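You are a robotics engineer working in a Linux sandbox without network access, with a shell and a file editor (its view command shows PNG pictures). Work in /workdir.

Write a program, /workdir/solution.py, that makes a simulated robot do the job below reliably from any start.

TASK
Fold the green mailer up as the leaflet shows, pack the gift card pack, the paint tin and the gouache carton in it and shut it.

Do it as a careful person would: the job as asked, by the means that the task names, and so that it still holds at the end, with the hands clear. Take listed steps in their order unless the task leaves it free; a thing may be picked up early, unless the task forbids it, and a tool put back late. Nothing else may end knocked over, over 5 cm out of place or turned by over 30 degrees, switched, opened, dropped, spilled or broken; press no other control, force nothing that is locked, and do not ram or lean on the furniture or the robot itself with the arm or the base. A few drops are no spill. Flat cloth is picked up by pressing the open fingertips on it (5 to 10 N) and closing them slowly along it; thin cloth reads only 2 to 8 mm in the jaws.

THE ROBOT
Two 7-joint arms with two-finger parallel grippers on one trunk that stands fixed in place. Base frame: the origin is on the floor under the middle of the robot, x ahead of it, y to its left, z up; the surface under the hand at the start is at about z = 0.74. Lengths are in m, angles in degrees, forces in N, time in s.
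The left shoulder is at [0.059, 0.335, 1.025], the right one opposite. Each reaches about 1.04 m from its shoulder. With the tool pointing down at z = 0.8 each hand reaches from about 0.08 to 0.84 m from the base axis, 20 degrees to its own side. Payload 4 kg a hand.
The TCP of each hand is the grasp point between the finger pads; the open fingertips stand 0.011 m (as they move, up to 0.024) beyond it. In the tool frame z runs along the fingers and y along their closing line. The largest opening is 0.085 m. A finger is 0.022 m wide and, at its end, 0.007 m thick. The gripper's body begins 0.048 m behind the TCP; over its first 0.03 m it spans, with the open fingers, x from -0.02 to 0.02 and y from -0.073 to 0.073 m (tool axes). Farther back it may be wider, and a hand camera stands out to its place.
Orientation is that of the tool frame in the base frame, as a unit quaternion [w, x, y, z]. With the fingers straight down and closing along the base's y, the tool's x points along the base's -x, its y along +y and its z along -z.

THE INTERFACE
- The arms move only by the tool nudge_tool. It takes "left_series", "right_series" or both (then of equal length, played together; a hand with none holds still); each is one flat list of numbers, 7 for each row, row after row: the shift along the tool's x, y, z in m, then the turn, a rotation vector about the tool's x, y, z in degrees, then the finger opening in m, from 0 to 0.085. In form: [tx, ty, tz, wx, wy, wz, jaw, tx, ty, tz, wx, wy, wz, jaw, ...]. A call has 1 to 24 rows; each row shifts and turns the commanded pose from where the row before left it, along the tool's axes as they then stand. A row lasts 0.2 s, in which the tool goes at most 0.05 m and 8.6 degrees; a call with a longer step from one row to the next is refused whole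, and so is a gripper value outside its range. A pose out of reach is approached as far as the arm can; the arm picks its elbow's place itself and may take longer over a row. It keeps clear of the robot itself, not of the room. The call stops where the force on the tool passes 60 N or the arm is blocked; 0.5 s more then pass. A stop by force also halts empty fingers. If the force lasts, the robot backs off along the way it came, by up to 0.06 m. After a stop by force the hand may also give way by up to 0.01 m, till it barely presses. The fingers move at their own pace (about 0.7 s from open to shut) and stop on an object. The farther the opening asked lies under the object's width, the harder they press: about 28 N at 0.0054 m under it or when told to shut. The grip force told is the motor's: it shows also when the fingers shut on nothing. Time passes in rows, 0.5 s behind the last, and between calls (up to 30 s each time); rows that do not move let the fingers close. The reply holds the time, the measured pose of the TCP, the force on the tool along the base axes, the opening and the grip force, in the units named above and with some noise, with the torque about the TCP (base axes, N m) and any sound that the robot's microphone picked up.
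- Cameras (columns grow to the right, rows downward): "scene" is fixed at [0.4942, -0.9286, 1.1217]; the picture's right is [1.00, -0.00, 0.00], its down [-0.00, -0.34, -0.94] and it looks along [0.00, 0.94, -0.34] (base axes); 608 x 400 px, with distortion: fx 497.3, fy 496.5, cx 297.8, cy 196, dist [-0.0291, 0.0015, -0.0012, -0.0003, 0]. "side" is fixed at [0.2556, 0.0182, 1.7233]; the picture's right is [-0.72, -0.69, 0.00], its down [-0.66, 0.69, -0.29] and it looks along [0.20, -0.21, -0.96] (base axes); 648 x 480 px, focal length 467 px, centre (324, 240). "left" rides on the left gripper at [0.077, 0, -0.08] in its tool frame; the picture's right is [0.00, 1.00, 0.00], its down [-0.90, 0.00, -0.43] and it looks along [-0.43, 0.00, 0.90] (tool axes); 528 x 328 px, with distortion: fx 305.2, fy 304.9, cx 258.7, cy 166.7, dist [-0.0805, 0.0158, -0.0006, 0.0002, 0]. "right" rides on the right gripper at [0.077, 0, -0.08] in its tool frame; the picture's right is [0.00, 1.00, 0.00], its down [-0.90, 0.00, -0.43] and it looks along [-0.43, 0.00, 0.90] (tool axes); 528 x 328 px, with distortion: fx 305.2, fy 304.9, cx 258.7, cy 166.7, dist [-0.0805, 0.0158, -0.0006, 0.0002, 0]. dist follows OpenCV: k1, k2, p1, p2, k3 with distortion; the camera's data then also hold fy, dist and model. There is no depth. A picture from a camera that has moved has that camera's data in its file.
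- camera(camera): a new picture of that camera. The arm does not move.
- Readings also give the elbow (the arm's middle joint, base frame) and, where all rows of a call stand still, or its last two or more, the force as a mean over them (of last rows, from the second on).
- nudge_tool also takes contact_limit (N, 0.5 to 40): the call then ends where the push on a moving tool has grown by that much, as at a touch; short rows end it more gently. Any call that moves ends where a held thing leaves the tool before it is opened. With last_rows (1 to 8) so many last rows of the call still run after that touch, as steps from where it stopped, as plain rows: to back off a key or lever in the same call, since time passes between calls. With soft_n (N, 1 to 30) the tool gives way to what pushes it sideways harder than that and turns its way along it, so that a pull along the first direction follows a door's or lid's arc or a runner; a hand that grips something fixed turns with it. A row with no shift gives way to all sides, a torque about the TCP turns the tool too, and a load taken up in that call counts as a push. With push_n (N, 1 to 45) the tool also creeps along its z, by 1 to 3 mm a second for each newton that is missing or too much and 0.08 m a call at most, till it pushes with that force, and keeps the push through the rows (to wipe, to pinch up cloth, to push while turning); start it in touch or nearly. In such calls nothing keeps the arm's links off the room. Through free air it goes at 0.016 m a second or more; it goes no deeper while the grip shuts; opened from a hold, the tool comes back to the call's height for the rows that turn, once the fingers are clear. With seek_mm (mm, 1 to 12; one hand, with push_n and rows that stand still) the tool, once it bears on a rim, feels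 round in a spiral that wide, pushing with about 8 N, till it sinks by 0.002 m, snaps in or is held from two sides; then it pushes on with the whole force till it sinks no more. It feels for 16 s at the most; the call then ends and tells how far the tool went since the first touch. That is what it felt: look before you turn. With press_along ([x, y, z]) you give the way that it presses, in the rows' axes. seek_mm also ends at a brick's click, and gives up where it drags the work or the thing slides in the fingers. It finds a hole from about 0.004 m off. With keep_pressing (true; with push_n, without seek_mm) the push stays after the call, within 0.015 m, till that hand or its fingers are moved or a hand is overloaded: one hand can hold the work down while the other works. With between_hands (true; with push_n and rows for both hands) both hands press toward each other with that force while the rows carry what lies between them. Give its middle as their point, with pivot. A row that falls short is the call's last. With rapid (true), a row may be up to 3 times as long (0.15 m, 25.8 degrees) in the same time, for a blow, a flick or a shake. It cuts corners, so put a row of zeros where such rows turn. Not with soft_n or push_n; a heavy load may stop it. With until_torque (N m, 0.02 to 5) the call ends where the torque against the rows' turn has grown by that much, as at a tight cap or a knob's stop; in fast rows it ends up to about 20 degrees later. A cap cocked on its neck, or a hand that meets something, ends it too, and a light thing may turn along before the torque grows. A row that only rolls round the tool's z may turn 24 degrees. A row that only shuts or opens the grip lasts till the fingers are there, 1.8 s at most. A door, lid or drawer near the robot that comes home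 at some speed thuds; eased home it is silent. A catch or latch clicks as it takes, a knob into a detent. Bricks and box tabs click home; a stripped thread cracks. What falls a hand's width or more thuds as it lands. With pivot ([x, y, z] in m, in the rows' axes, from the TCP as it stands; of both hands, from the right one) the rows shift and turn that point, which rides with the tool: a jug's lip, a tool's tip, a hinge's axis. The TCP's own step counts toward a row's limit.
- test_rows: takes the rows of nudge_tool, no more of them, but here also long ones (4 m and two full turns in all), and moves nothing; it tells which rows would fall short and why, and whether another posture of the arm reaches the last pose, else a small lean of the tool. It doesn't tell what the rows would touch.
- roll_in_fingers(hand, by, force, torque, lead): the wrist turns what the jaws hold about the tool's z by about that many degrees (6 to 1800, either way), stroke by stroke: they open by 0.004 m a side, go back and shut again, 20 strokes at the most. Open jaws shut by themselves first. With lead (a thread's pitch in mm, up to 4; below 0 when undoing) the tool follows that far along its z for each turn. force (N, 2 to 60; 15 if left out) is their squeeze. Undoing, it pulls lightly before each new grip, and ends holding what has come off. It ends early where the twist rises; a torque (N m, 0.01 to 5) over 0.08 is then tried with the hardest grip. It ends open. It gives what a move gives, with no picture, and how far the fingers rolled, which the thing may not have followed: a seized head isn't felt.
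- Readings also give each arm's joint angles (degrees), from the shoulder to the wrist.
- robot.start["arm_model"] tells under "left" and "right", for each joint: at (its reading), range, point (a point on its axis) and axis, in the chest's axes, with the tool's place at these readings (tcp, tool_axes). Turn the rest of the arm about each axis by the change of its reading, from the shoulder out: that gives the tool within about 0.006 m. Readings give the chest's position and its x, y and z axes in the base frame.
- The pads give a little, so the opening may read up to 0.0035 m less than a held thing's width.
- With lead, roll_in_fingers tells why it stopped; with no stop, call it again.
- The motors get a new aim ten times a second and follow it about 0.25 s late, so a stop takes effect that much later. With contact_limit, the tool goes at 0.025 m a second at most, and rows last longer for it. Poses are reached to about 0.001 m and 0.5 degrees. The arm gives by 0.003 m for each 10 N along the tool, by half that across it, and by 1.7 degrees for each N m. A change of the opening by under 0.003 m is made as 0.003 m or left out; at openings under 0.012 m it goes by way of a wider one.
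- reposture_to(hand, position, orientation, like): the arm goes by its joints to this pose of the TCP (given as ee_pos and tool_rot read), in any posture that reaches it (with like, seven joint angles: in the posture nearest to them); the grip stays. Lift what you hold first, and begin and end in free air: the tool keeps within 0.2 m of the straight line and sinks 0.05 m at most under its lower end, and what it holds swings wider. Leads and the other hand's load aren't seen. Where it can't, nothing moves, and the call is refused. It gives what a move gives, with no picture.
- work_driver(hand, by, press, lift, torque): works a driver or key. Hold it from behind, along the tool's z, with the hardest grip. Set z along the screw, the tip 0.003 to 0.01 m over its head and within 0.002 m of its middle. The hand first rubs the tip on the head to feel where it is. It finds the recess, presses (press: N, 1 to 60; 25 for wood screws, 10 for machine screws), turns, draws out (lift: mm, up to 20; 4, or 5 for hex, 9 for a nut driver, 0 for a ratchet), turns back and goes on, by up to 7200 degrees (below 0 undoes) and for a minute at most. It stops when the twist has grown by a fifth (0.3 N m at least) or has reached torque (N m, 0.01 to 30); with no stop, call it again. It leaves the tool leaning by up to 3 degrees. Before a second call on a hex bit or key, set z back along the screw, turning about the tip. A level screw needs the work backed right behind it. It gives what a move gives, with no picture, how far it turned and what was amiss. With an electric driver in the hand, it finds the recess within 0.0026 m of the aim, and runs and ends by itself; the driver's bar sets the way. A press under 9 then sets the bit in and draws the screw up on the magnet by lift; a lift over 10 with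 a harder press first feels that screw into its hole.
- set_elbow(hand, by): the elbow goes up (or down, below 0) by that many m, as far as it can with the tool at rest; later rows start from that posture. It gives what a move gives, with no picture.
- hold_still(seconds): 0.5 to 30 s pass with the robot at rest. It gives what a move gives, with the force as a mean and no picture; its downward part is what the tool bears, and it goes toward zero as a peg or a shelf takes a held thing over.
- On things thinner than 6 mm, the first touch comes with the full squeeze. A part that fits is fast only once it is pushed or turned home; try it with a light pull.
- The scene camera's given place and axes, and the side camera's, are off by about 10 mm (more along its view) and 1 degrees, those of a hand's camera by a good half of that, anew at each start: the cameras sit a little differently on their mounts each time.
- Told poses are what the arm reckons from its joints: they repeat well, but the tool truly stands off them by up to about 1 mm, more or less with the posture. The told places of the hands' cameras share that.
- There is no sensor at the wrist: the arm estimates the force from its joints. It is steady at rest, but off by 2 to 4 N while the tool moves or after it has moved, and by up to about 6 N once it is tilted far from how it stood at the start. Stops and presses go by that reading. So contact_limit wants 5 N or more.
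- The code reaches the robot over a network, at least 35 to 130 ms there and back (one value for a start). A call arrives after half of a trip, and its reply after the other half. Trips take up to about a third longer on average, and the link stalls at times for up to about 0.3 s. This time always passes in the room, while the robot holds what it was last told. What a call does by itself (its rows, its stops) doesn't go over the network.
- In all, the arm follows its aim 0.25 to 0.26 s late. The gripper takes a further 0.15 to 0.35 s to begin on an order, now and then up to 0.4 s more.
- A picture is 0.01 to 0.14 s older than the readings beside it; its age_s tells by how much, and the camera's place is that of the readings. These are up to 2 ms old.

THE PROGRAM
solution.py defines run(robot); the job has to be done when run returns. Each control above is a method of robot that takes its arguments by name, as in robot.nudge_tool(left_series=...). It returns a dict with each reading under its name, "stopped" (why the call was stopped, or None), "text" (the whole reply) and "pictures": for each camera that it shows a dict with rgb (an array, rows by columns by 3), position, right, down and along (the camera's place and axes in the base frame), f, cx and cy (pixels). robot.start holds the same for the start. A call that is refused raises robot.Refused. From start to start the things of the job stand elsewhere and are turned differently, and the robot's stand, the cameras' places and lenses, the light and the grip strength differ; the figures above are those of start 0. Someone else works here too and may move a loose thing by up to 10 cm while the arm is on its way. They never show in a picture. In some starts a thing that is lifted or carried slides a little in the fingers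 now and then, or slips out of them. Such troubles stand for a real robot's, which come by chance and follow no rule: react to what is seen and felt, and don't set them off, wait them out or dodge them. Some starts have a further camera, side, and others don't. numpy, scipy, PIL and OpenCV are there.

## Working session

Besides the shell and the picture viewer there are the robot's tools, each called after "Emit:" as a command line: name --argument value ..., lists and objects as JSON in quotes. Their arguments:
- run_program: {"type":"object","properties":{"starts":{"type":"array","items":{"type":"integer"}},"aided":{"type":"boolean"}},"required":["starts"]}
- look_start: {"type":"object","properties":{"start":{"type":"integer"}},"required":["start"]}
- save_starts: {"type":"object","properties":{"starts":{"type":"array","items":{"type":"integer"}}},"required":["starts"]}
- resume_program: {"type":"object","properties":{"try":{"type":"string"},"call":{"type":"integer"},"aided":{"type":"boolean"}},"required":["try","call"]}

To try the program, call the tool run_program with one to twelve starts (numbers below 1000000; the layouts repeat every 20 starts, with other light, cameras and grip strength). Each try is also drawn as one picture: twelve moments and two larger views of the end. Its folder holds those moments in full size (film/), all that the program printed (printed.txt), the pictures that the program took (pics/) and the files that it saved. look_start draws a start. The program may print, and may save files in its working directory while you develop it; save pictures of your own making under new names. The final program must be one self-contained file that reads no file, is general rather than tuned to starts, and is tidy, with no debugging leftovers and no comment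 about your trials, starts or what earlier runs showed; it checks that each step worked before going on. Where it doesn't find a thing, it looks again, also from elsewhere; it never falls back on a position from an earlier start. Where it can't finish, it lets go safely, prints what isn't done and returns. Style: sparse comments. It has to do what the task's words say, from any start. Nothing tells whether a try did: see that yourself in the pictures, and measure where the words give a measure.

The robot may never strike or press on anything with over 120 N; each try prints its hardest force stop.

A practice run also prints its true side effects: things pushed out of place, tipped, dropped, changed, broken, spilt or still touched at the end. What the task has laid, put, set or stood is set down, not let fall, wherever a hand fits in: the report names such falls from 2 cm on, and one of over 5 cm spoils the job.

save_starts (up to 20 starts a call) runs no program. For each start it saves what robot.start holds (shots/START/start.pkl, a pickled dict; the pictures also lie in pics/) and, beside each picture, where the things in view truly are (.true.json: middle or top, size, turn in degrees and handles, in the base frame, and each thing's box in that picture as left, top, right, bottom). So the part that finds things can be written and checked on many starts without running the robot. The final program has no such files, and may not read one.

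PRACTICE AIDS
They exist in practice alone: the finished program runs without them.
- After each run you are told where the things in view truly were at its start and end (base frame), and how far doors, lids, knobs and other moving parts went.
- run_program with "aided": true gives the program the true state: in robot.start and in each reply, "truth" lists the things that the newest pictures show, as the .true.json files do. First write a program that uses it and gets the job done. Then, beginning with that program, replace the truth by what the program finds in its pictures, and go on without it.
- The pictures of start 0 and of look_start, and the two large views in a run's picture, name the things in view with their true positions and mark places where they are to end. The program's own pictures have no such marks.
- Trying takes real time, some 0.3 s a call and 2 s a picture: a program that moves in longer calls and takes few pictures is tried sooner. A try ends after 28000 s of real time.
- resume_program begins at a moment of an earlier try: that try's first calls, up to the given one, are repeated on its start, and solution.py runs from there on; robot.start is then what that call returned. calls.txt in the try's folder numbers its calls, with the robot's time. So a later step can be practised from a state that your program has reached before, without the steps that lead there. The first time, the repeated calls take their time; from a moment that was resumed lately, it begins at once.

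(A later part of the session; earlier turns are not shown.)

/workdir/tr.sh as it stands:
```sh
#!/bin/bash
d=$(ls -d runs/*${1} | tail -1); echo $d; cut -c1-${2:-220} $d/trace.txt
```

```bash
cd /workdir && ./tr.sh 053_start9 220
```

```text
runs/053_start9
[1] t=422.4 bring_home:856 | r [150 -45 176] w=85.0 | box 0,0,0 llw=99 rlw=98 tf=45
 FIT bring_home:857 share 0.56 shift [-1.4 1.3] -0.8 truth-fit [1.4 -1.3] 0.8
[3] t=423.8 seek:870 | l [-159 30 290] w=38.8 | box 0,0,0 llw=99 l=-29 rlw=98 tf=45
[4] t=427.6 seek:871 | l [-360 30 299] w=85.0 | box 0,0,0 llw=99 l=-29 rlw=98 tf=45
 ITEM seek:872 paint tin match 0.82 at [0.351 0.139] -74 truth-fit [-1.1 -0.2 12. ] 1 tilt 0
[6] t=430.8 pick:886 | l [-348 -69 117] w=74.4 pain [-350 -70 12] 17 0 gift [-371 17 12] 12 0 goua [-391 98 13] 16 0
 ITEM pick:888 paint tin match 0.89 at [0.349 0.14 ] -74 truth-fit [0.8 0.8 12. ] 1 tilt 0
[8] t=432.2 pick:886 | l [-350 -71 46] w=74.4 pain [-350 -70 12] 17 0 gift [-371 17 12] 12 0 goua [-391 98 13] 16 0
 ITEM pick:888 paint tin match 0.87 at [0.349 0.14 ] -74 truth-fit [0.8 0.8 12. ] 1 tilt 0
[10] t=433.4 pick:892 | l [-350 -71 39] w=74.4 pain [-350 -70 12] 17 0 gift [-371 17 12] 12 0 goua [-391 98 13] 16 0
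[11] t=435.1 pick:893 | l [-350 -71 15] w=74.4 pain [-350 -70 12] 17 0 gift [-371 17 12] 12 0 goua [-391 98 13] 16 0
[12] t=437.4 pick:894 | l [-350 -70 9] w=50.0 pain [-350 -70 12] 16 0 gift [-371 17 12] 12 0 goua [-391 98 13] 16 0
[13] t=438.4 put_in:918 | l [-350 -71 45] w=50.0 pain [-350 -71 48] 16 0 gift [-371 17 12] 12 0 goua [-391 98 13] 16 0
[14] t=441.8 put_in:918 | l [-190 -55 50] w=50.0 pain [-190 -55 54] -89 0 gift [-371 17 12] 12 0 goua [-391 98 13] 16 0
 FIT put_in:920 share 0.59 shift [-1.4 0.6] 0.1 truth-fit [1.4 -0.7] -0.1
[16] t=445.1 put_in:921 | l [0 2 86] w=50.0 pain [0 3 89] -89 0 gift [-371 17 12] 12 0 goua [-391 98 13] 16 0
 FIT put_in:923 share 0.55 shift [-1. 1.] -0.4 truth-fit [1. -1.] 0.4
[18] t=448.5 put_in:930 | l [0 2 18] w=50.0 pain [0 3 21] -89 0 gift [-371 17 12] 12 0 goua [-391 98 13] 16 0
[19] t=450.6 put_in:930 | l [1 2 8] e=[1 -1 3] w=50.0 pain [1 3 11] -89 0 gift [-371 17 12] 12 0 goua [-391 98 13] 16 0
[20] t=452.6 put_in:932 | l [1 2 10] e=[1 -1 3] w=57.6 pain [1 3 11] -89 0 gift [-371 17 12] 12 0 goua [-391 98 13] 16 0
[21] t=453.6 pack:944 | l [1 2 71] w=57.6 pain [1 3 11] -89 0 gift [-371 17 12] 12 0 goua [-391 98 13] 16 0
[22] t=454.8 pack:945 | l [0 -31 106] w=57.6 pain [1 3 11] -89 0 gift [-371 17 12] 12 0 goua [-391 98 13] 16 0
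 ITEM pack:946 paint tin match 0.95 at [0.426 -0.212] -178 truth-fit [3. -0.6 11. ] -1 tilt 0
[24] t=457.7 pack:947 | l [-189 -55 105] w=57.6 pain [1 3 11] -89 0 gift [-371 17 12] 12 0 goua [-391 98 13] 16 0
[25] t=460.0 seek:870 | l [-189 -56 291] w=57.2 | box 0,0,0 llw=99 l=-29 rlw=98 tf=45
[26] t=463.3 seek:871 | l [-359 29 299] w=85.0 | box 0,0,0 llw=99 l=-29 rlw=98 tf=45
 ITEM seek:872 gift card pack match 0.92 at [0.438 0.162] -78 truth-fit [0.4 -0.6 12. ] 0 tilt 0
[28] t=465.4 pick:886 | l [-371 17 117] w=78.4 pain [1 3 11] -89 0 gift [-371 17 12] 12 0 goua [-391 98 13] 16 0
 ITEM pick:888 gift card pack match 0.92 at [0.436 0.163] -78 truth-fit [2.2 0.6 12. ] 0 tilt 0
[30] t=467.6 pick:886 | l [-373 16 48] w=78.4 pain [1 3 11] -89 0 gift [-378 -33 12] 12 0 goua [-391 98 13] 16 0
 ITEM pick:888 gift card pack match 0.75 at [0.385 0.17 ] -78 truth-fit [2.9 1.4 12. ] 0 tilt 0
[32] t=469.8 pick:898 | l [-373 15 97] w=78.4 pain [1 3 11] -89 0 gift [-378 -33 12] 12 0 goua [-391 98 13] 16 0
[33] t=470.8 pick:886 | l [-380 -35 117] w=78.4 pain [1 3 11] -89 0 gift [-378 -33 12] 12 0 goua [-391 98 13] 16 0
 ITEM pick:888 gift card pack match 0.94 at [0.386 0.169] -78 truth-fit [1.1 0.3 12. ] 0 tilt 0
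[35] t=472.4 pick:886 | l [-379 -34 46] w=78.4 pain [1 3 11] -89 0 gift [-378 -33 12] 12 0 goua [-391 98 13] 16 0
 ITEM pick:888 gift card pack match 0.92 at [0.385 0.17 ] -78 truth-fit [2.9 1.4 12. ] 0 tilt 0
[37] t=474.4 pick:892 | l [-382 -35 39] w=78.4 pain [1 3 11] -89 0 gift [-378 -33 12] 12 0 goua [-391 98 13] 16 0
[38] t=476.7 pick:893 | l [-380 -35 16] w=78.4 pain [1 3 11] -89 0 gift [-378 -33 12] 12 0 goua [-391 98 13] 16 0
[39] t=478.5 pick:894 | l [-380 -35 9] w=54.0 pain [1 3 11] -89 0 gift [-378 -34 12] 12 0 goua [-391 98 13] 16 0
[40] t=479.4 put_in:918 | l [-380 -36 45] w=54.0 pain [1 3 11] -89 0 gift [-378 -35 47] 12 0 goua [-391 98 13] 16 0
[41] t=481.0 put_in:918 | l [-190 -56 50] w=54.0 pain [1 3 11] -89 0 gift [-187 -55 52] 0 0 goua [-391 98 13] 16 0
 FIT put_in:920 share 0.56 shift [-1.4 1.1] -0.3 truth-fit [1.4 -1. ] 0.3
[43] t=483.5 put_in:921 | l [1 -3 85] w=54.0 pain [1 3 11] -89 0 gift [3 -2 88] 0 1 goua [-391 98 13] 16 0
 FIT put_in:923 share 0.50 shift [-1. 0.8] -0.3 truth-fit [1. -0.8] 0.3
[45] t=486.3 put_in:930 | l [1 -3 35] w=54.0 pain [1 3 11] -89 0 gift [3 -2 37] 0 0 goua [-391 98 13] 16 0
[46] t=488.3 put_in:930 | l [1 -2 25] e=[1 0 4] F=[-2 0 6] w=54.0 pain [1 3 11] -90 0 gift [4 -1 28] 0 0 goua [-391 98 13] 16 0
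[47] t=490.1 put_in:932 | l [1 -2 27] e=[1 0 4] w=61.2 pain [1 4 11] -90 0 gift [4 0 28] 0 0 goua [-391 98 13] 16 0
[48] t=491.1 pack:944 | l [0 -3 71] w=61.2 pain [1 4 11] -90 0 gift [4 0 28] 0 0 goua [-391 98 13] 16 0
[49] t=492.3 pack:945 | l [1 -30 106] w=61.2 pain [1 4 11] -90 0 gift [4 0 28] 0 0 goua [-391 98 13] 16 0
 ITEM pack:946 gift card pack match 0.87 at [0.418 -0.212] -92 truth-fit [2.4 1.6 28. ] 2 tilt 0
[51] t=494.7 pack:947 | l [-190 -55 106] w=61.2 pain [1 4 11] -90 0 gift [4 0 28] 0 0 goua [-391 98 13] 16 0
[52] t=496.3 seek:870 | l [-190 -56 292] w=61.2 | box -1,2,0 llw=99 l=-29 rlw=98 tf=45
[53] t=498.2 seek:871 | l [-360 30 299] w=85.0 | box -1,2,0 llw=99 l=-29 rlw=98 tf=45
 ITEM seek:872 gouache carton match 0.78 at [0.517 0.181] -76 truth-fit [0.2 1. 13. ] 2 tilt 0
[55] t=500.6 pick:886 | l [-390 97 113] w=50.4 pain [1 4 11] -90 0 gift [4 0 28] 0 0 goua [-391 98 13] 16 0
 ITEM pick:888 gouache carton match 0.84 at [0.517 0.181] -74 truth-fit [0.3 1. 13. ] 0 tilt 0
[57] t=501.9 pick:886 | l [-390 97 43] w=50.4 pain [1 4 11] -90 0 gift [4 0 28] 0 0 goua [-391 98 13] 16 0
 ITEM pick:888 gouache carton match 0.80 at [0.517 0.181] -74 truth-fit [0.3 1. 13. ] 0 tilt 0
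[59] t=503.2 pick:892 | l [-390 97 36] w=50.4 pain [1 4 11] -90 0 gift [4 0 28] 0 0 goua [-391 98 13] 16 0
[60] t=504.8 pick:893 | l [-390 97 12] w=50.4 pain [1 4 11] -90 0 gift [4 0 28] 0 0 goua [-391 98 13] 16 0
[61] t=506.6 pick:894 | l [-390 97 10] w=25.6 pain [1 4 11] -90 0 gift [4 0 28] 0 0 goua [-390 97 14] 16 0
[62] t=507.4 put_in:918 | l [-390 97 45] w=25.6 pain [1 4 11] -90 0 gift [4 0 28] 0 0 goua [-391 97 49] 16 0
[63] t=509.4 put_in:918 | l [-190 -56 50] w=25.6 pain [1 4 11] -90 0 gift [4 0 28] 0 0 goua [-190 -55 55] 0 0
 FIT put_in:920 share 0.63 shift [-1.8 2.6] 0.1 truth-fit [0.8 -0.6] -0.1
[65] t=512.1 put_in:921 | l [0 -1 85] w=25.6 pain [1 4 11] -90 0 gift [4 0 28] 0 0 goua [0 0 89] 0 0
 FIT put_in:923 share 0.56 shift [-1.3 2.8] -0.4 truth-fit [0.3 -0.8] 0.4
[67] t=514.3 put_in:930 | l [0 -1 51] w=25.6 pain [1 4 11] -90 0 gift [4 0 28] 0 0 goua [0 0 55] 0 0
[68] t=516.3 put_in:930 | l [1 0 42] e=[1 0 4] F=[-1 0 5] w=25.6 pain [1 4 11] -90 0 gift [4 0 28] 0 0 goua [1 0 45] 0 0
[69] t=518.3 put_in:932 | l [1 0 42] e=[1 0 4] w=33.2 pain [1 4 11] -90 0 gift [4 0 28] 0 0 goua [1 0 45] 0 0
[70] t=519.1 pack:944 | l [0 -1 67] w=33.2 pain [1 4 11] -90 0 gift [4 0 28] 0 0 goua [1 0 45] 0 0
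[71] t=520.4 pack:945 | l [0 -30 106] w=33.2 pain [1 4 11] -90 0 gift [4 0 28] 0 0 goua [1 0 45] 0 0
 ITEM pack:946 gouache carton match 0.76 at [0.42 -0.213] -90 truth-fit [-2. 0. 45.] 0 tilt 0
[73] t=522.6 pack:947 | l [-190 -55 105] w=33.2 pain [1 4 11] -90 0 gift [4 0 28] 0 0 goua [1 0 45] 0 0
[74] t=523.6 bring_home:856 | r [150 -45 175] w=85.0 | box -1,2,0 llw=99 rlw=98
 FIT bring_home:857 share 0.58 shift [-1.6 2.7] -0.1 truth-fit [0.6 -0.7] 0.1
[76] t=528.0 shut:979 | l [-93 -10 66] w=20.0 | box -1,2,0 llw=99 l=-29 rlw=98
[77] t=529.6 shut:980 | l [-93 -11 58] e=[1 -1 6] F=[-2 -2 12] w=21.2 | box -1,2,0 llw=99 l=-29 rlw=98
[78] t=531.0 shut:982 | l e=[1 -1 6] F=[-1 -2 12] w=21.2 | r [149 70 235] w=45.2 | box -1,2,0 llw=99 l=-29 rlw=98 tf=45
[79] t=533.0 shut:983 | l e=[1 0 6] F=[-2 -2 12] w=21.2 | r [0 128 191] w=45.2 | box -1,2,0 llw=99 l=-29 rlw=98 tf=45
[81] t=540.5 shut:984 | l e=[1 0 6] F=[-1 -2 12] w=21.2 | r [0 -11 134] w=45.6 | box -1,2,0 llw=99 l=35 rlw=98 tf=87
[82] t=541.9 shut:987 | l e=[1 0 6] F=[-1 -2 12] w=21.2 | r [0 -17 113] w=46.0 | box -1,2,0 llw=99 l=45 rlw=98 tf=98
[83] t=543.1 shut:987 | l e=[1 0 6] F=[-1 -2 12] w=21.2 | r [0 -16 99] F=[-4 -4 5] w=46.0 | box -1,2,0 llw=99 l=52 rlw=98 tf=110
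[84] t=544.7 shut:987 | l e=[1 0 6] F=[-1 -2 12] w=21.2 | r [0 -19 93] w=55.6 | box -1,2,0 llw=99 l=56 rlw=98 tf=102
[85] t=545.7 shut:987 | l e=[1 0 6] F=[-1 -2 12] w=21.2 | r [0 -21 88] w=46.8 | box -1,2,0 llw=99 l=60 rlw=98 tf=110
 NOTE 86 ['stopped in row 1 (right hand): the held thing left the tool; the commanded pose is now the measured one']
[86] t=547.2 shut:987 | l e=[1 0 6] F=[-1 -1 5] w=20.4 | r [0 -25 83] w=45.2 | box -1,2,0 llw=99 l=68 rlw=98 tf=105
[87] t=548.2 shut:987 | l [-93 -10 58] e=[1 0 6] F=[-3 -2 13] w=21.2 | r [0 -25 82] w=45.2 | box -1,2,0 llw=99 l=68 rlw=98 tf=105
[88] t=549.0 shut:987 | l e=[1 0 5] F=[-2 -2 13] w=21.2 | r [0 -26 78] w=45.2 | box -1,2,0 llw=99 l=74 rlw=98 tf=102
[89] t=550.4 shut:988 | l e=[1 0 5] F=[-2 -2 13] w=21.2 | r [0 -38 73] w=63.2 | box -1,2,0 llw=99 l=78 rlw=98 tf=100
[90] t=551.4 shut:990 | l e=[1 0 5] F=[-3 -3 14] w=21.2 | r [0 -40 69] F=[-2 1 5] w=62.8 | box -1,2,0 llw=99 l=85 rlw=98 tf=94
[91] t=552.4 shut:990 | l e=[1 0 5] F=[-3 -2 14] w=21.2 | r [0 -40 63] w=62.8 | box -1,2,0 llw=99 l=91 rlw=98 tf=89
[92] t=553.4 shut:990 | l e=[1 0 5] F=[-2 -2 13] w=21.2 | r [0 -37 62] e=[0 2 3] F=[-1 -1 7] w=64.0 | box -1,2,0 llw=99 l=91 rlw=98 tf=88
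[93] t=556.4 shut:991 | l e=[1 0 5] F=[-2 -2 14] w=21.2 | r [0 -37 62] e=[0 2 3] F=[-1 -1 7] w=63.6 | box -1,2,0 llw=99 l=91 rlw=98 tf=88
[94] t=558.5 shut:992 | l e=[1 0 5] F=[-2 -2 13] w=21.2 | r [0 -40 113] w=62.4 | box -1,2,0 llw=99 l=91 rlw=98 tf=88
[95] t=559.7 shut:994 | l [-156 -11 130] w=20.0 | box -2,1,0 llw=99 l=91 rlw=98 tf=88
[96] t=561.5 shut:995 | r [151 -45 175] w=85.0 | box -2,1,0 llw=99 rlw=98
 FIT sight:524 share 0.72 shift [-2.5 1.6] -0.2 truth-fit [0.5 -0.6] 0.2
END | box -2,1,0 llw=99 rlw=98 pain [0 4 11] -90 0 gift [3 0 28] 0 0 goua [0 0 45] 0 0
```

View /workdir/runs/053_start9/film.png

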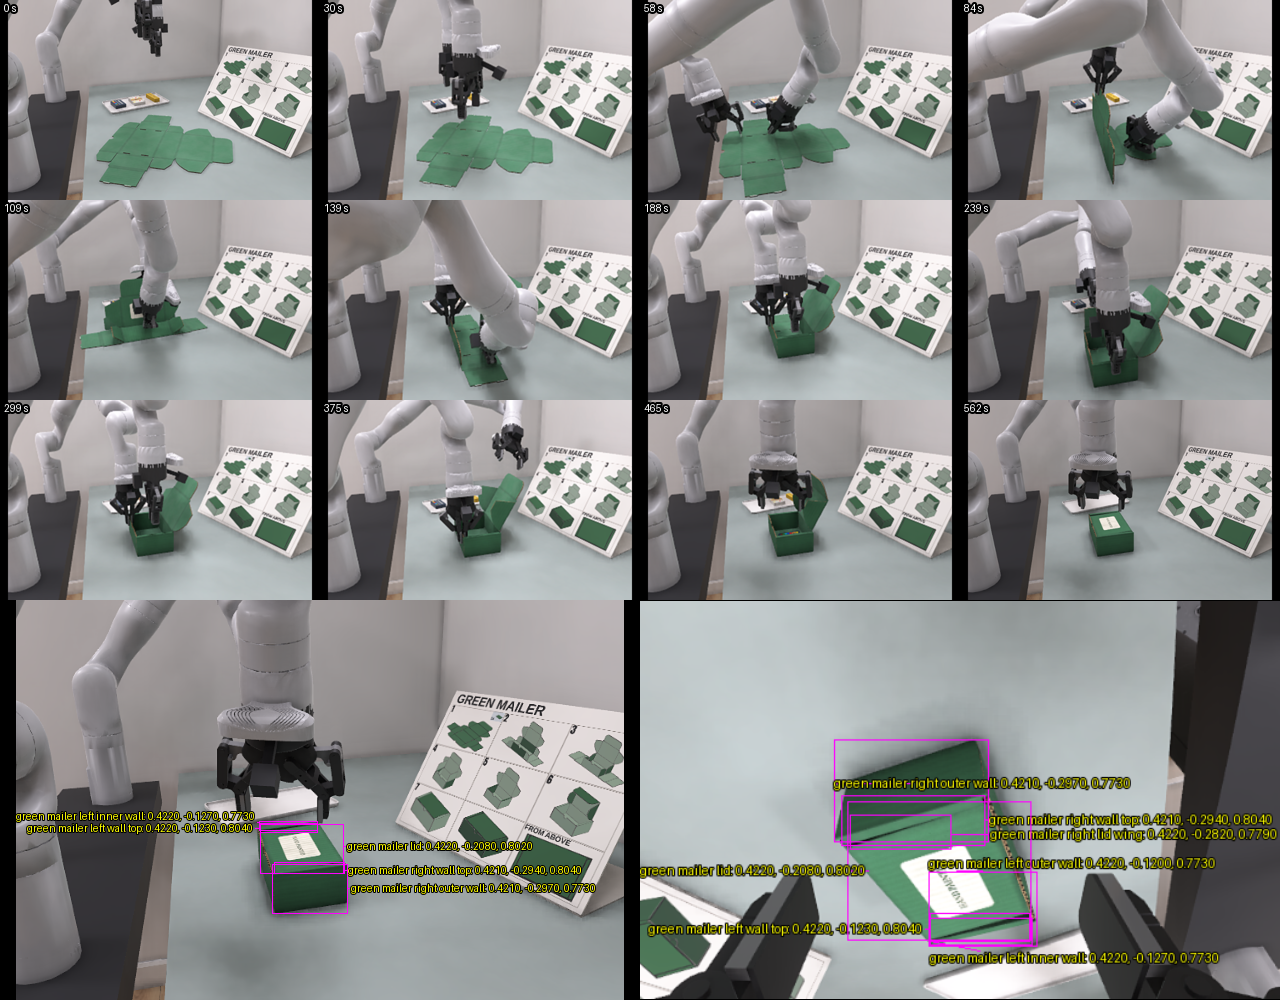

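```bash
cd /workdir && cat src/a.py src/b.py
```

```text
"""Folds the green mailer, packs the three goods in it and shuts it.

Places on the mailer are (u, v, z) in mm from the middle of its base: u to the right, v toward the lid.
"""
from collections import namedtuple

import cv2
import numpy as np
from scipy.ndimage import map_coordinates
from scipy.spatial.transform import Rotation

X, Y, Z = np.eye(3)
TABLE = 0.740
HANDS = ('left', 'right')
Pose = namedtuple('Pose', 'p R jaw')


class Trouble(Exception):
    pass


# ---------------------------------------------------------------- geometry

def sind(a):
    return np.sin(np.radians(a))


def cosd(a):
    return np.cos(np.radians(a))


def wrap(a, lo=-180):
    return (a - lo) % 360 + lo


def unit(v):
    return np.asarray(v, float) / np.linalg.norm(v)


def fromvec(v):
    return Rotation.from_rotvec(np.radians(v)).as_matrix()


def tovec(R):
    return np.degrees(Rotation.from_matrix(R).as_rotvec())


def rot(axis, angle):
    return fromvec(unit(axis) * angle)


def down(az):
    """Tool axes with the fingers straight down and the tool's x at this azimuth."""
    return np.array([[cosd(az), sind(az), 0], [sind(az), -cosd(az), 0], [0, 0, -1.]])


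def azimuth_and_lean(R):
    n = np.cross(R[:, 2], Z)
    s = np.linalg.norm(n)
    lean = n / max(s, 1e-9) * np.degrees(np.arctan2(s, -R[2, 2]))
    x = fromvec(-lean) @ R[:, 0]
    return np.degrees(np.arctan2(x[1], x[0])), lean


def tip_reach(opening):
    """How far the fingertips stand beyond the TCP (m)."""
    return np.sqrt(0.0575 ** 2 - (opening / 2 - 0.0057) ** 2) - 0.033


def moved(pose, mm):
    return pose._replace(p=pose.p + np.asarray(mm, float) / 1000)


def drawn(pose, mm):
    return moved(pose, -pose.R[:, 2] * mm)


def jawed(pose, mm):
    return pose._replace(jaw=mm / 1000)


class Frame:
    """A place on the table. With side = -1 it is mirrored, so one motion serves both halves of the mailer."""

    def __init__(self, x, y, yaw, side=1):
        self.o, self.yaw, self.side = np.array([x, y, TABLE]), yaw, side
        self.R = rot(Z, yaw) * [side, 1, 1]

    def mirrored(self, side):
        return Frame(*self.o[:2], self.yaw, side)

    def point(self, p):
        return self.o + np.asarray(p, float) @ self.R.T / 1000

    def local(self, p):
        return (p - self.o) @ self.R * 1000

    def tool(self, p, az, lean=0, toward=0, jaw=0, at=(0, 0, 0)):
        """The pose with the fingertips (or the tool's point `at` from them) on p, the hand leaning toward an azimuth."""
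        R = self.R @ rot((-sind(toward), cosd(toward), 0), lean) @ down(az)
        p = self.point(p) - R @ (Z * tip_reach(jaw / 1000) + np.array(at) / 1000)
        return Pose(p, R * [1, self.side, 1], jaw / 1000)

    def along(self, p, back, x, jaw):
        """The pose with the fingertips on p and the hand in the direction `back` from them."""
        z, x = -self.R @ back, self.R @ x
        return Pose(self.point(p) - z * tip_reach(jaw / 1000), np.array([x, np.cross(z, x), z]).T, jaw / 1000)

    def turn(self, pose, p, axis, angle):
        Q, c = self.R @ rot(axis, angle) @ self.R.T, self.point(p)
        return Pose(c + Q @ (pose.p - c), Q @ pose.R, pose.jaw)

    def carry(self, pose, other):
        Q = other.R @ self.R.T
        return Pose(other.o + Q @ (pose.p - self.o), Q @ pose.R, pose.jaw)

    def way_to(self, other):
        turn = wrap(other.yaw - self.yaw)
        n = 2 + int(max(abs(turn) / 6, np.linalg.norm(other.o - self.o) / 0.025))
        return [Frame(*(self.o + (other.o - self.o) * t)[:2], self.yaw + turn * t) for t in np.linspace(0, 1, n)]

    def near(self, other, mm, degrees):
        return np.linalg.norm(other.o - self.o) < mm / 1000 and abs(wrap(other.yaw - self.yaw)) < degrees


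def upright(x, y, z, az):
    return Pose(np.array([x, y, z]), down(az), 0.085)


# ---------------------------------------------------------------- the mailer's shape

THICK = 2.7
HINGE = THICK / 2
LID_HINGE = np.array([0, 54, 63 + HINGE])
LID_LENGTH = 104.5


def arc(u, v, r, a0, a1):
    return [(u + r * cosd(a), v + r * sind(a)) for a in np.linspace(a0, a1, 5)]


def blank_outline():
    side = [(219.5, 48.7), (158, 51.4), (151.3, 51.5), (151.3, 55.5), (85, 55.5),
            (85, 56.5), (135, 56.5), (135, 98), (112, 113), (85, 115), (85, 117)]
    wing = [(77, 119), (92.5, 123.6), (105, 131.8), (118.7, 146.4), (131, 163.8), (131, 196.4), (77, 215.6)]
    half = [*arc(0, -117, 11, 90, 0), *[(u, -v) for u, v in side[::-1]], *side, (77, 117), *wing,
            (77, 221.5), (72.5, 221.5), *arc(50.5, 257, 22, 0, 90)]
    return np.array([(u, v, THICK) for u, v in half] + [(-u, v, THICK) for u, v in half[:0:-1]])


def lid_way(angle):
    """From the lid's hinge toward its far edge; 0 is upright, 90 shut."""
    return np.array([0, -sind(angle), cosd(angle)])


def box_panels(lid):
    corners = [(89.3, 55.3), (-89.3, 55.3), (-89.3, -55.3), (89.3, -55.3)]
    walls = [[(*a, 0), (*b, 0), (*b, 65.3), (*a, 65.3)] for a, b in zip(corners, np.roll(corners, 1, 0))]
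    top = [LID_HINGE + u * X + s * lid_way(lid) for u, s in ((77, 0), (77, LID_LENGTH), (-77, LID_LENGTH), (-77, 0))]
    return [np.array(panel, float) for panel in (*walls, top)]


BLANK = [blank_outline()]
OPEN_BOX = box_panels(-28)
SHUT_BOX = box_panels(90)


# ---------------------------------------------------------------- seeing

GREEN = 0.3


class Shot:
    """A hand camera's picture. `mount` corrects that camera's place (mm) and axes (degrees)."""

    def __init__(self, picture, mount):
        self.data, self.mount = picture, mount
        self.rgb = np.asarray(picture['rgb'], np.float32)
        r, g, b = np.moveaxis(cv2.GaussianBlur(self.rgb, (0, 0), 0.7), 2, 0)
        self.excess = g - (r + b) / 2
        self.green = np.log((g + 6) ** 2 / ((r + 6) * (b + 6))) * (g > r)

    def pixel(self, P, mount=None):
        c, m = self.data, self.mount if mount is None else mount
        R = np.array([c['right'], c['down'], c['along']], float)
        d = (P - np.array(c['position']) - m[:3] @ R / 1000) @ (fromvec(m[3:]) @ R).T
        depth = np.maximum(d[..., 2], 1e-3)
        x, y = d[..., 0] / depth, d[..., 1] / depth
        r2 = np.minimum(x * x + y * y, 2)
        k1, k2, p1, p2, k3 = c.get('dist', [0] * 5)
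        k = 1 + r2 * (k1 + r2 * (k2 + r2 * k3))
        return np.stack([c['f'] * (x * k + 2 * p1 * x * y + p2 * (r2 + 2 * x * x)) + c['cx'],
                         c.get('fy', c['f']) * (y * k + 2 * p2 * x * y + p1 * (r2 + 2 * y * y)) + c['cy']], -1)

    def inside(self, q, margin=1):
        return ((q >= margin) & (q < np.array(self.green.shape[::-1]) - margin)).all(-1)

    def plan(self, xs, ys, z=TABLE):
        """The picture as a map of the level z, rows along x and columns along y, and where it is valid."""
        q = self.pixel(np.stack(np.broadcast_arrays(xs[:, None], ys, z), -1)).astype(np.float32)
        return cv2.remap(self.rgb, q[..., 0], q[..., 1], cv2.INTER_LINEAR), self.inside(q)


def sample(image, q):
    return map_coordinates(image, [q[..., 1], q[..., 0]], order=1, mode='nearest')


def outline(shot, B, model):
    """Model points that lie on its outline in this picture, their pixels and the outward normals there."""
    cover, pts, ways = np.zeros(shot.green.shape, np.float32), [], []
    for panel in model:
        border = []
        for a, b in zip(panel, np.roll(panel, -1, 0)):
            run = list(np.linspace(a, b, 2 + int(np.linalg.norm(b - a) / 6))[:-1])
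            border += run
            pts += run[1:]
            ways += [unit(b - a)] * (len(run) - 1)
        q = np.clip(shot.pixel(B.point(border)), -3000, 3000)
        cv2.fillPoly(cover, [np.int32(q * 8)], 1, shift=3)
    pts = np.array(pts)
    q = shot.pixel(B.point(pts))
    t = shot.pixel(B.point(pts + ways)) - q
    n = t[:, ::-1] * [1, -1] / (np.linalg.norm(t, axis=1)[:, None] + 1e-9)
    ahead, behind = [sum(sample(cover, q + n * d) > 0.2 for d in ds) for ds in ((2.2, 4), (-2.2, -4))]
    ok = shot.inside(q, 5) & (np.abs(ahead - behind) == 2)
    return pts[ok], q[ok], (n * np.sign(behind - ahead)[:, None])[ok]


def edges(shot, B, model, reach):
    """Where the green ends within `reach` pixels of the outline, and the number of places looked at."""
    pts, q, n = outline(shot, B, model)
    t, k = np.arange(-reach - 3, reach + 3.1, 0.5), np.arange(len(q))
    line = q[:, None] + n[:, None] * t[:, None]
    g = sample(shot.green, line)
    before, after = g[:, :-12], g[:, 12:]
    fall = (g[:, 4:-8] - g[:, 8:-4]) * (before > np.maximum(after + 0.25, GREEN)) * (after < GREEN)
    i = np.argmax(fall * (1 - 0.3 * np.abs(t[6:-6]) / reach), 1)
    window = sample(shot.excess, line)[k[:, None], i[:, None] + np.arange(13)]
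    high, low = window[:, :2].mean(1, keepdims=True), window[:, -2:].mean(1, keepdims=True)
    q = q + n * (t[i] - 0.25 + np.clip((window - low) / np.maximum(high - low, 1), 0, 1).sum(1) / 2)[:, None]
    ok = (fall[k, i] > 0.08) & shot.inside(q, 4)
    return pts[ok], q[ok], n[ok], len(k)


def fit(shots, B, model, mounts=()):
    """Refines B, and the camera mounts given, till the outline lies on the edges seen; also the share that does."""
    prior = np.r_[0.01, 0.01, 0.01, 1, np.tile([0.025] * 3 + [1.6] * 3, len(mounts))]

    def shifted(x):
        return Frame(B.o[0] + x[0] / 1000, B.o[1] + x[1] / 1000, B.yaw + x[2])

    def gaps(x):
        change = {id(m): x[4 + 6 * i:10 + 6 * i] for i, m in enumerate(mounts)}
        return x[3] + np.concatenate([
            ((s.pixel(shifted(x).point(pts), s.mount + change.get(id(s.mount), 0)) - q) * n).sum(1)
            for s, (pts, q, n, _) in zip(shots, seen)])

    for reach in (18, 12, 7, 4, 4):
        seen = [edges(s, B, model, reach) for s in shots]
        x = np.zeros(len(prior))
        r = gaps(x)
        if len(r) < 15:
            return B, 0
        J = np.array([(gaps(d * 0.01) - r) / 0.01 for d in np.eye(len(x))]).T
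        for _ in range(8):
            w = 1 / (1 + ((r + J @ x) * 5 / reach) ** 2)
            x = -np.linalg.solve(J.T @ (J * w[:, None]) + np.diag(prior),
                                 J.T @ (w * r) + prior * np.r_[np.zeros(4), np.ravel(mounts)])
        r, B = gaps(x), shifted(x)
        for i, m in enumerate(mounts):
            m += x[4 + 6 * i:10 + 6 * i]
    return B, (np.abs(r) < 1.8).sum() / sum(looked for *_, looked in seen)


def search(shots, B, model, span, turn):
    """The frame within span (mm) and turn (degrees) of B at which the model lies most on green."""
    dots = []
    for panel in model:
        middle = panel.mean(0)
        axes = np.linalg.svd(panel - middle)[2][:2]
        flat, k = np.float32((panel - middle) @ axes.T), np.arange(-300., 300, 20)
        dots += [middle + [a, b] @ axes for a in k for b in k if cv2.pointPolygonTest(flat, (a, b), False) > 0]
    k = np.linspace(-span, span, 27) / 1000
    shifts, yaws = np.stack(np.meshgrid(k, k, 0), -1).reshape(-1, 1, 3), B.yaw + np.arange(-turn, turn + 1, 4)
    score = np.zeros((len(yaws), len(shifts)))
    for s in shots:
        gain = cv2.GaussianBlur(np.float32(s.green > GREEN), (0, 0), 3) - 0.4
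        for row, yaw in zip(score, yaws):
            q = s.pixel(Frame(*B.o[:2], yaw).point(dots) + shifts)
            ok = s.inside(q)
            q = (q * ok[..., None]).astype(int)
            row += (gain[q[..., 1], q[..., 0]] * ok).sum(1)
    i, j = np.unravel_index(score.argmax(), score.shape)
    return Frame(*(B.o + shifts[j, 0])[:2], wrap(yaws[i]))


def table_edge(shots):
    """x of the table's near edge: the farthest of the long lines that run across in front of the robot."""
    xs, ys, steps = np.arange(0.12, 0.42, 0.001), np.arange(-0.5, 0.4, 0.004), []
    for s in shots:
        im, ok = s.plan(xs, ys)
        im = np.log(cv2.blur(im, (5, 1)) + 10)
        steps.append(np.where(ok[4:] & ok[:-4], np.linalg.norm(im[4:] - im[:-4], axis=2), np.nan))
    line = np.array([np.nanmedian(row) if np.isfinite(row).sum() > 100 else 0 for row in np.hstack(steps)])
    strong = np.flatnonzero(line > 0.12)
    if not len(strong):
        return None
    near = slice(max(strong[-1] - 8, 0), strong[-1] + 3)
    return np.average(xs[2:-2][near], weights=line[near] ** 2)


def gap_to_blank(B, points):
    shape = np.float32(BLANK[0][:, :2])
    return np.array([-cv2.pointPolygonTest(shape, (u, v), True) for u, v, _ in B.local(points)])


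def clutter(shots, B, edge):
    """Points of the table at which the views agree that something stands beside the blank."""
    xs, ys = np.arange(edge + 0.02, 0.9, 0.003), np.arange(-0.62, 0.3, 0.003)
    busy, seen = np.zeros((2, len(xs), len(ys)))
    for s in shots:
        im, ok = s.plan(xs, ys)
        grey = cv2.GaussianBlur(im.mean(2), (0, 0), 0.7)
        ok = cv2.erode(np.uint8(ok & (grey > 60)), np.ones((5, 5))) > 0
        contrast = cv2.morphologyEx(np.log(grey + 10), cv2.MORPH_GRADIENT, np.ones((3, 3)))
        busy += ok & (cv2.dilate(contrast, np.ones((3, 3))) > 0.09)
        seen += ok
    solid = cv2.erode(np.uint8((seen >= 2) & (busy > 0.7 * seen)), np.ones((4, 4)))
    i, j = 3 * np.array(np.nonzero(solid[::3, ::3]))
    points = np.c_[xs[i], ys[j], np.full(len(i), TABLE)]
    return points[gap_to_blank(B, points) > 14]


# Sizes in mm; `azimuth` and `v` tell how it is packed.
# `patch` is the part that has the telling colour (brightness, red/green, green/blue as logarithms).
Item = namedtuple('Item', 'name length width tall azimuth v patch colour')
GOODS = (
    Item('paint tin', 72, 50, 17, -90, 3, (72, 50), lambda g, rg, gb: (g < -0.28) & (g > -1.5) & (gb < -0.04) & (rg < 0.1)),
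    Item('gift card pack', 85, 54, 16, 0, -2, (24, 54), lambda g, rg, gb: (gb > 0.14) & (rg > 0.42 * gb) & (g > -1.2)),
    Item('gouache carton', 92, 26, 19, 0, 0, (92, 26), lambda g, rg, gb: (gb > 0.22) & (rg < 0.42 * gb) & (rg > -0.1)))


def find_item(shot, item, around, span, floor):
    """The frame (u along its length) of the item standing at height `floor`, and how well it matches."""
    cell = 1.5
    xs, ys = [c + np.arange(-span - 60, span + 60, cell) / 1000 for c in around[:2]]
    im, ok = shot.plan(xs, ys, TABLE + (floor + 0.6 * item.tall) / 1000)
    plain = shot.rgb[(shot.green < GREEN / 2) & (shot.rgb.min(2) >= 0.7 * shot.rgb.max(2))]
    white = np.percentile(plain, 85, axis=0) + 1
    r, g, b = np.moveaxis(np.log(cv2.GaussianBlur(im, (0, 0), 0.8) / white + 0.03), 2, 0)
    mask = np.uint8(item.colour(g, r - g, g - b) & ok)
    for contour in cv2.findContours(mask, cv2.RETR_EXTERNAL, cv2.CHAIN_APPROX_SIMPLE)[0]:
        if cv2.contourArea(contour) * cell ** 2 < 1.6 * item.patch[0] * item.patch[1]:
            cv2.fillPoly(mask, [contour], 1)
    k, best = np.arange(-42, 43) * cell, (0, *around[:2], -90)
    for yaw in range(-180, 0, 2):
        beyond = np.maximum(np.abs(k[:, None] * cosd(yaw) + k * sind(yaw)) - item.patch[0] / 2,
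                            np.abs(k * cosd(yaw) - k[:, None] * sind(yaw)) - item.patch[1] / 2)
        core, whole = [np.clip((m - beyond) / cell + 0.5, 0, 1) for m in (0, 9)]
        kernel = core / core.sum() - (whole - core) / (whole - core).sum()
        score = cv2.filter2D(np.float32(mask), -1, kernel)
        i, j = np.unravel_index(score.argmax(), score.shape)
        best = max(best, (score[i, j], xs[i], ys[j], yaw))
    return Frame(*best[1:]), best[0]
```

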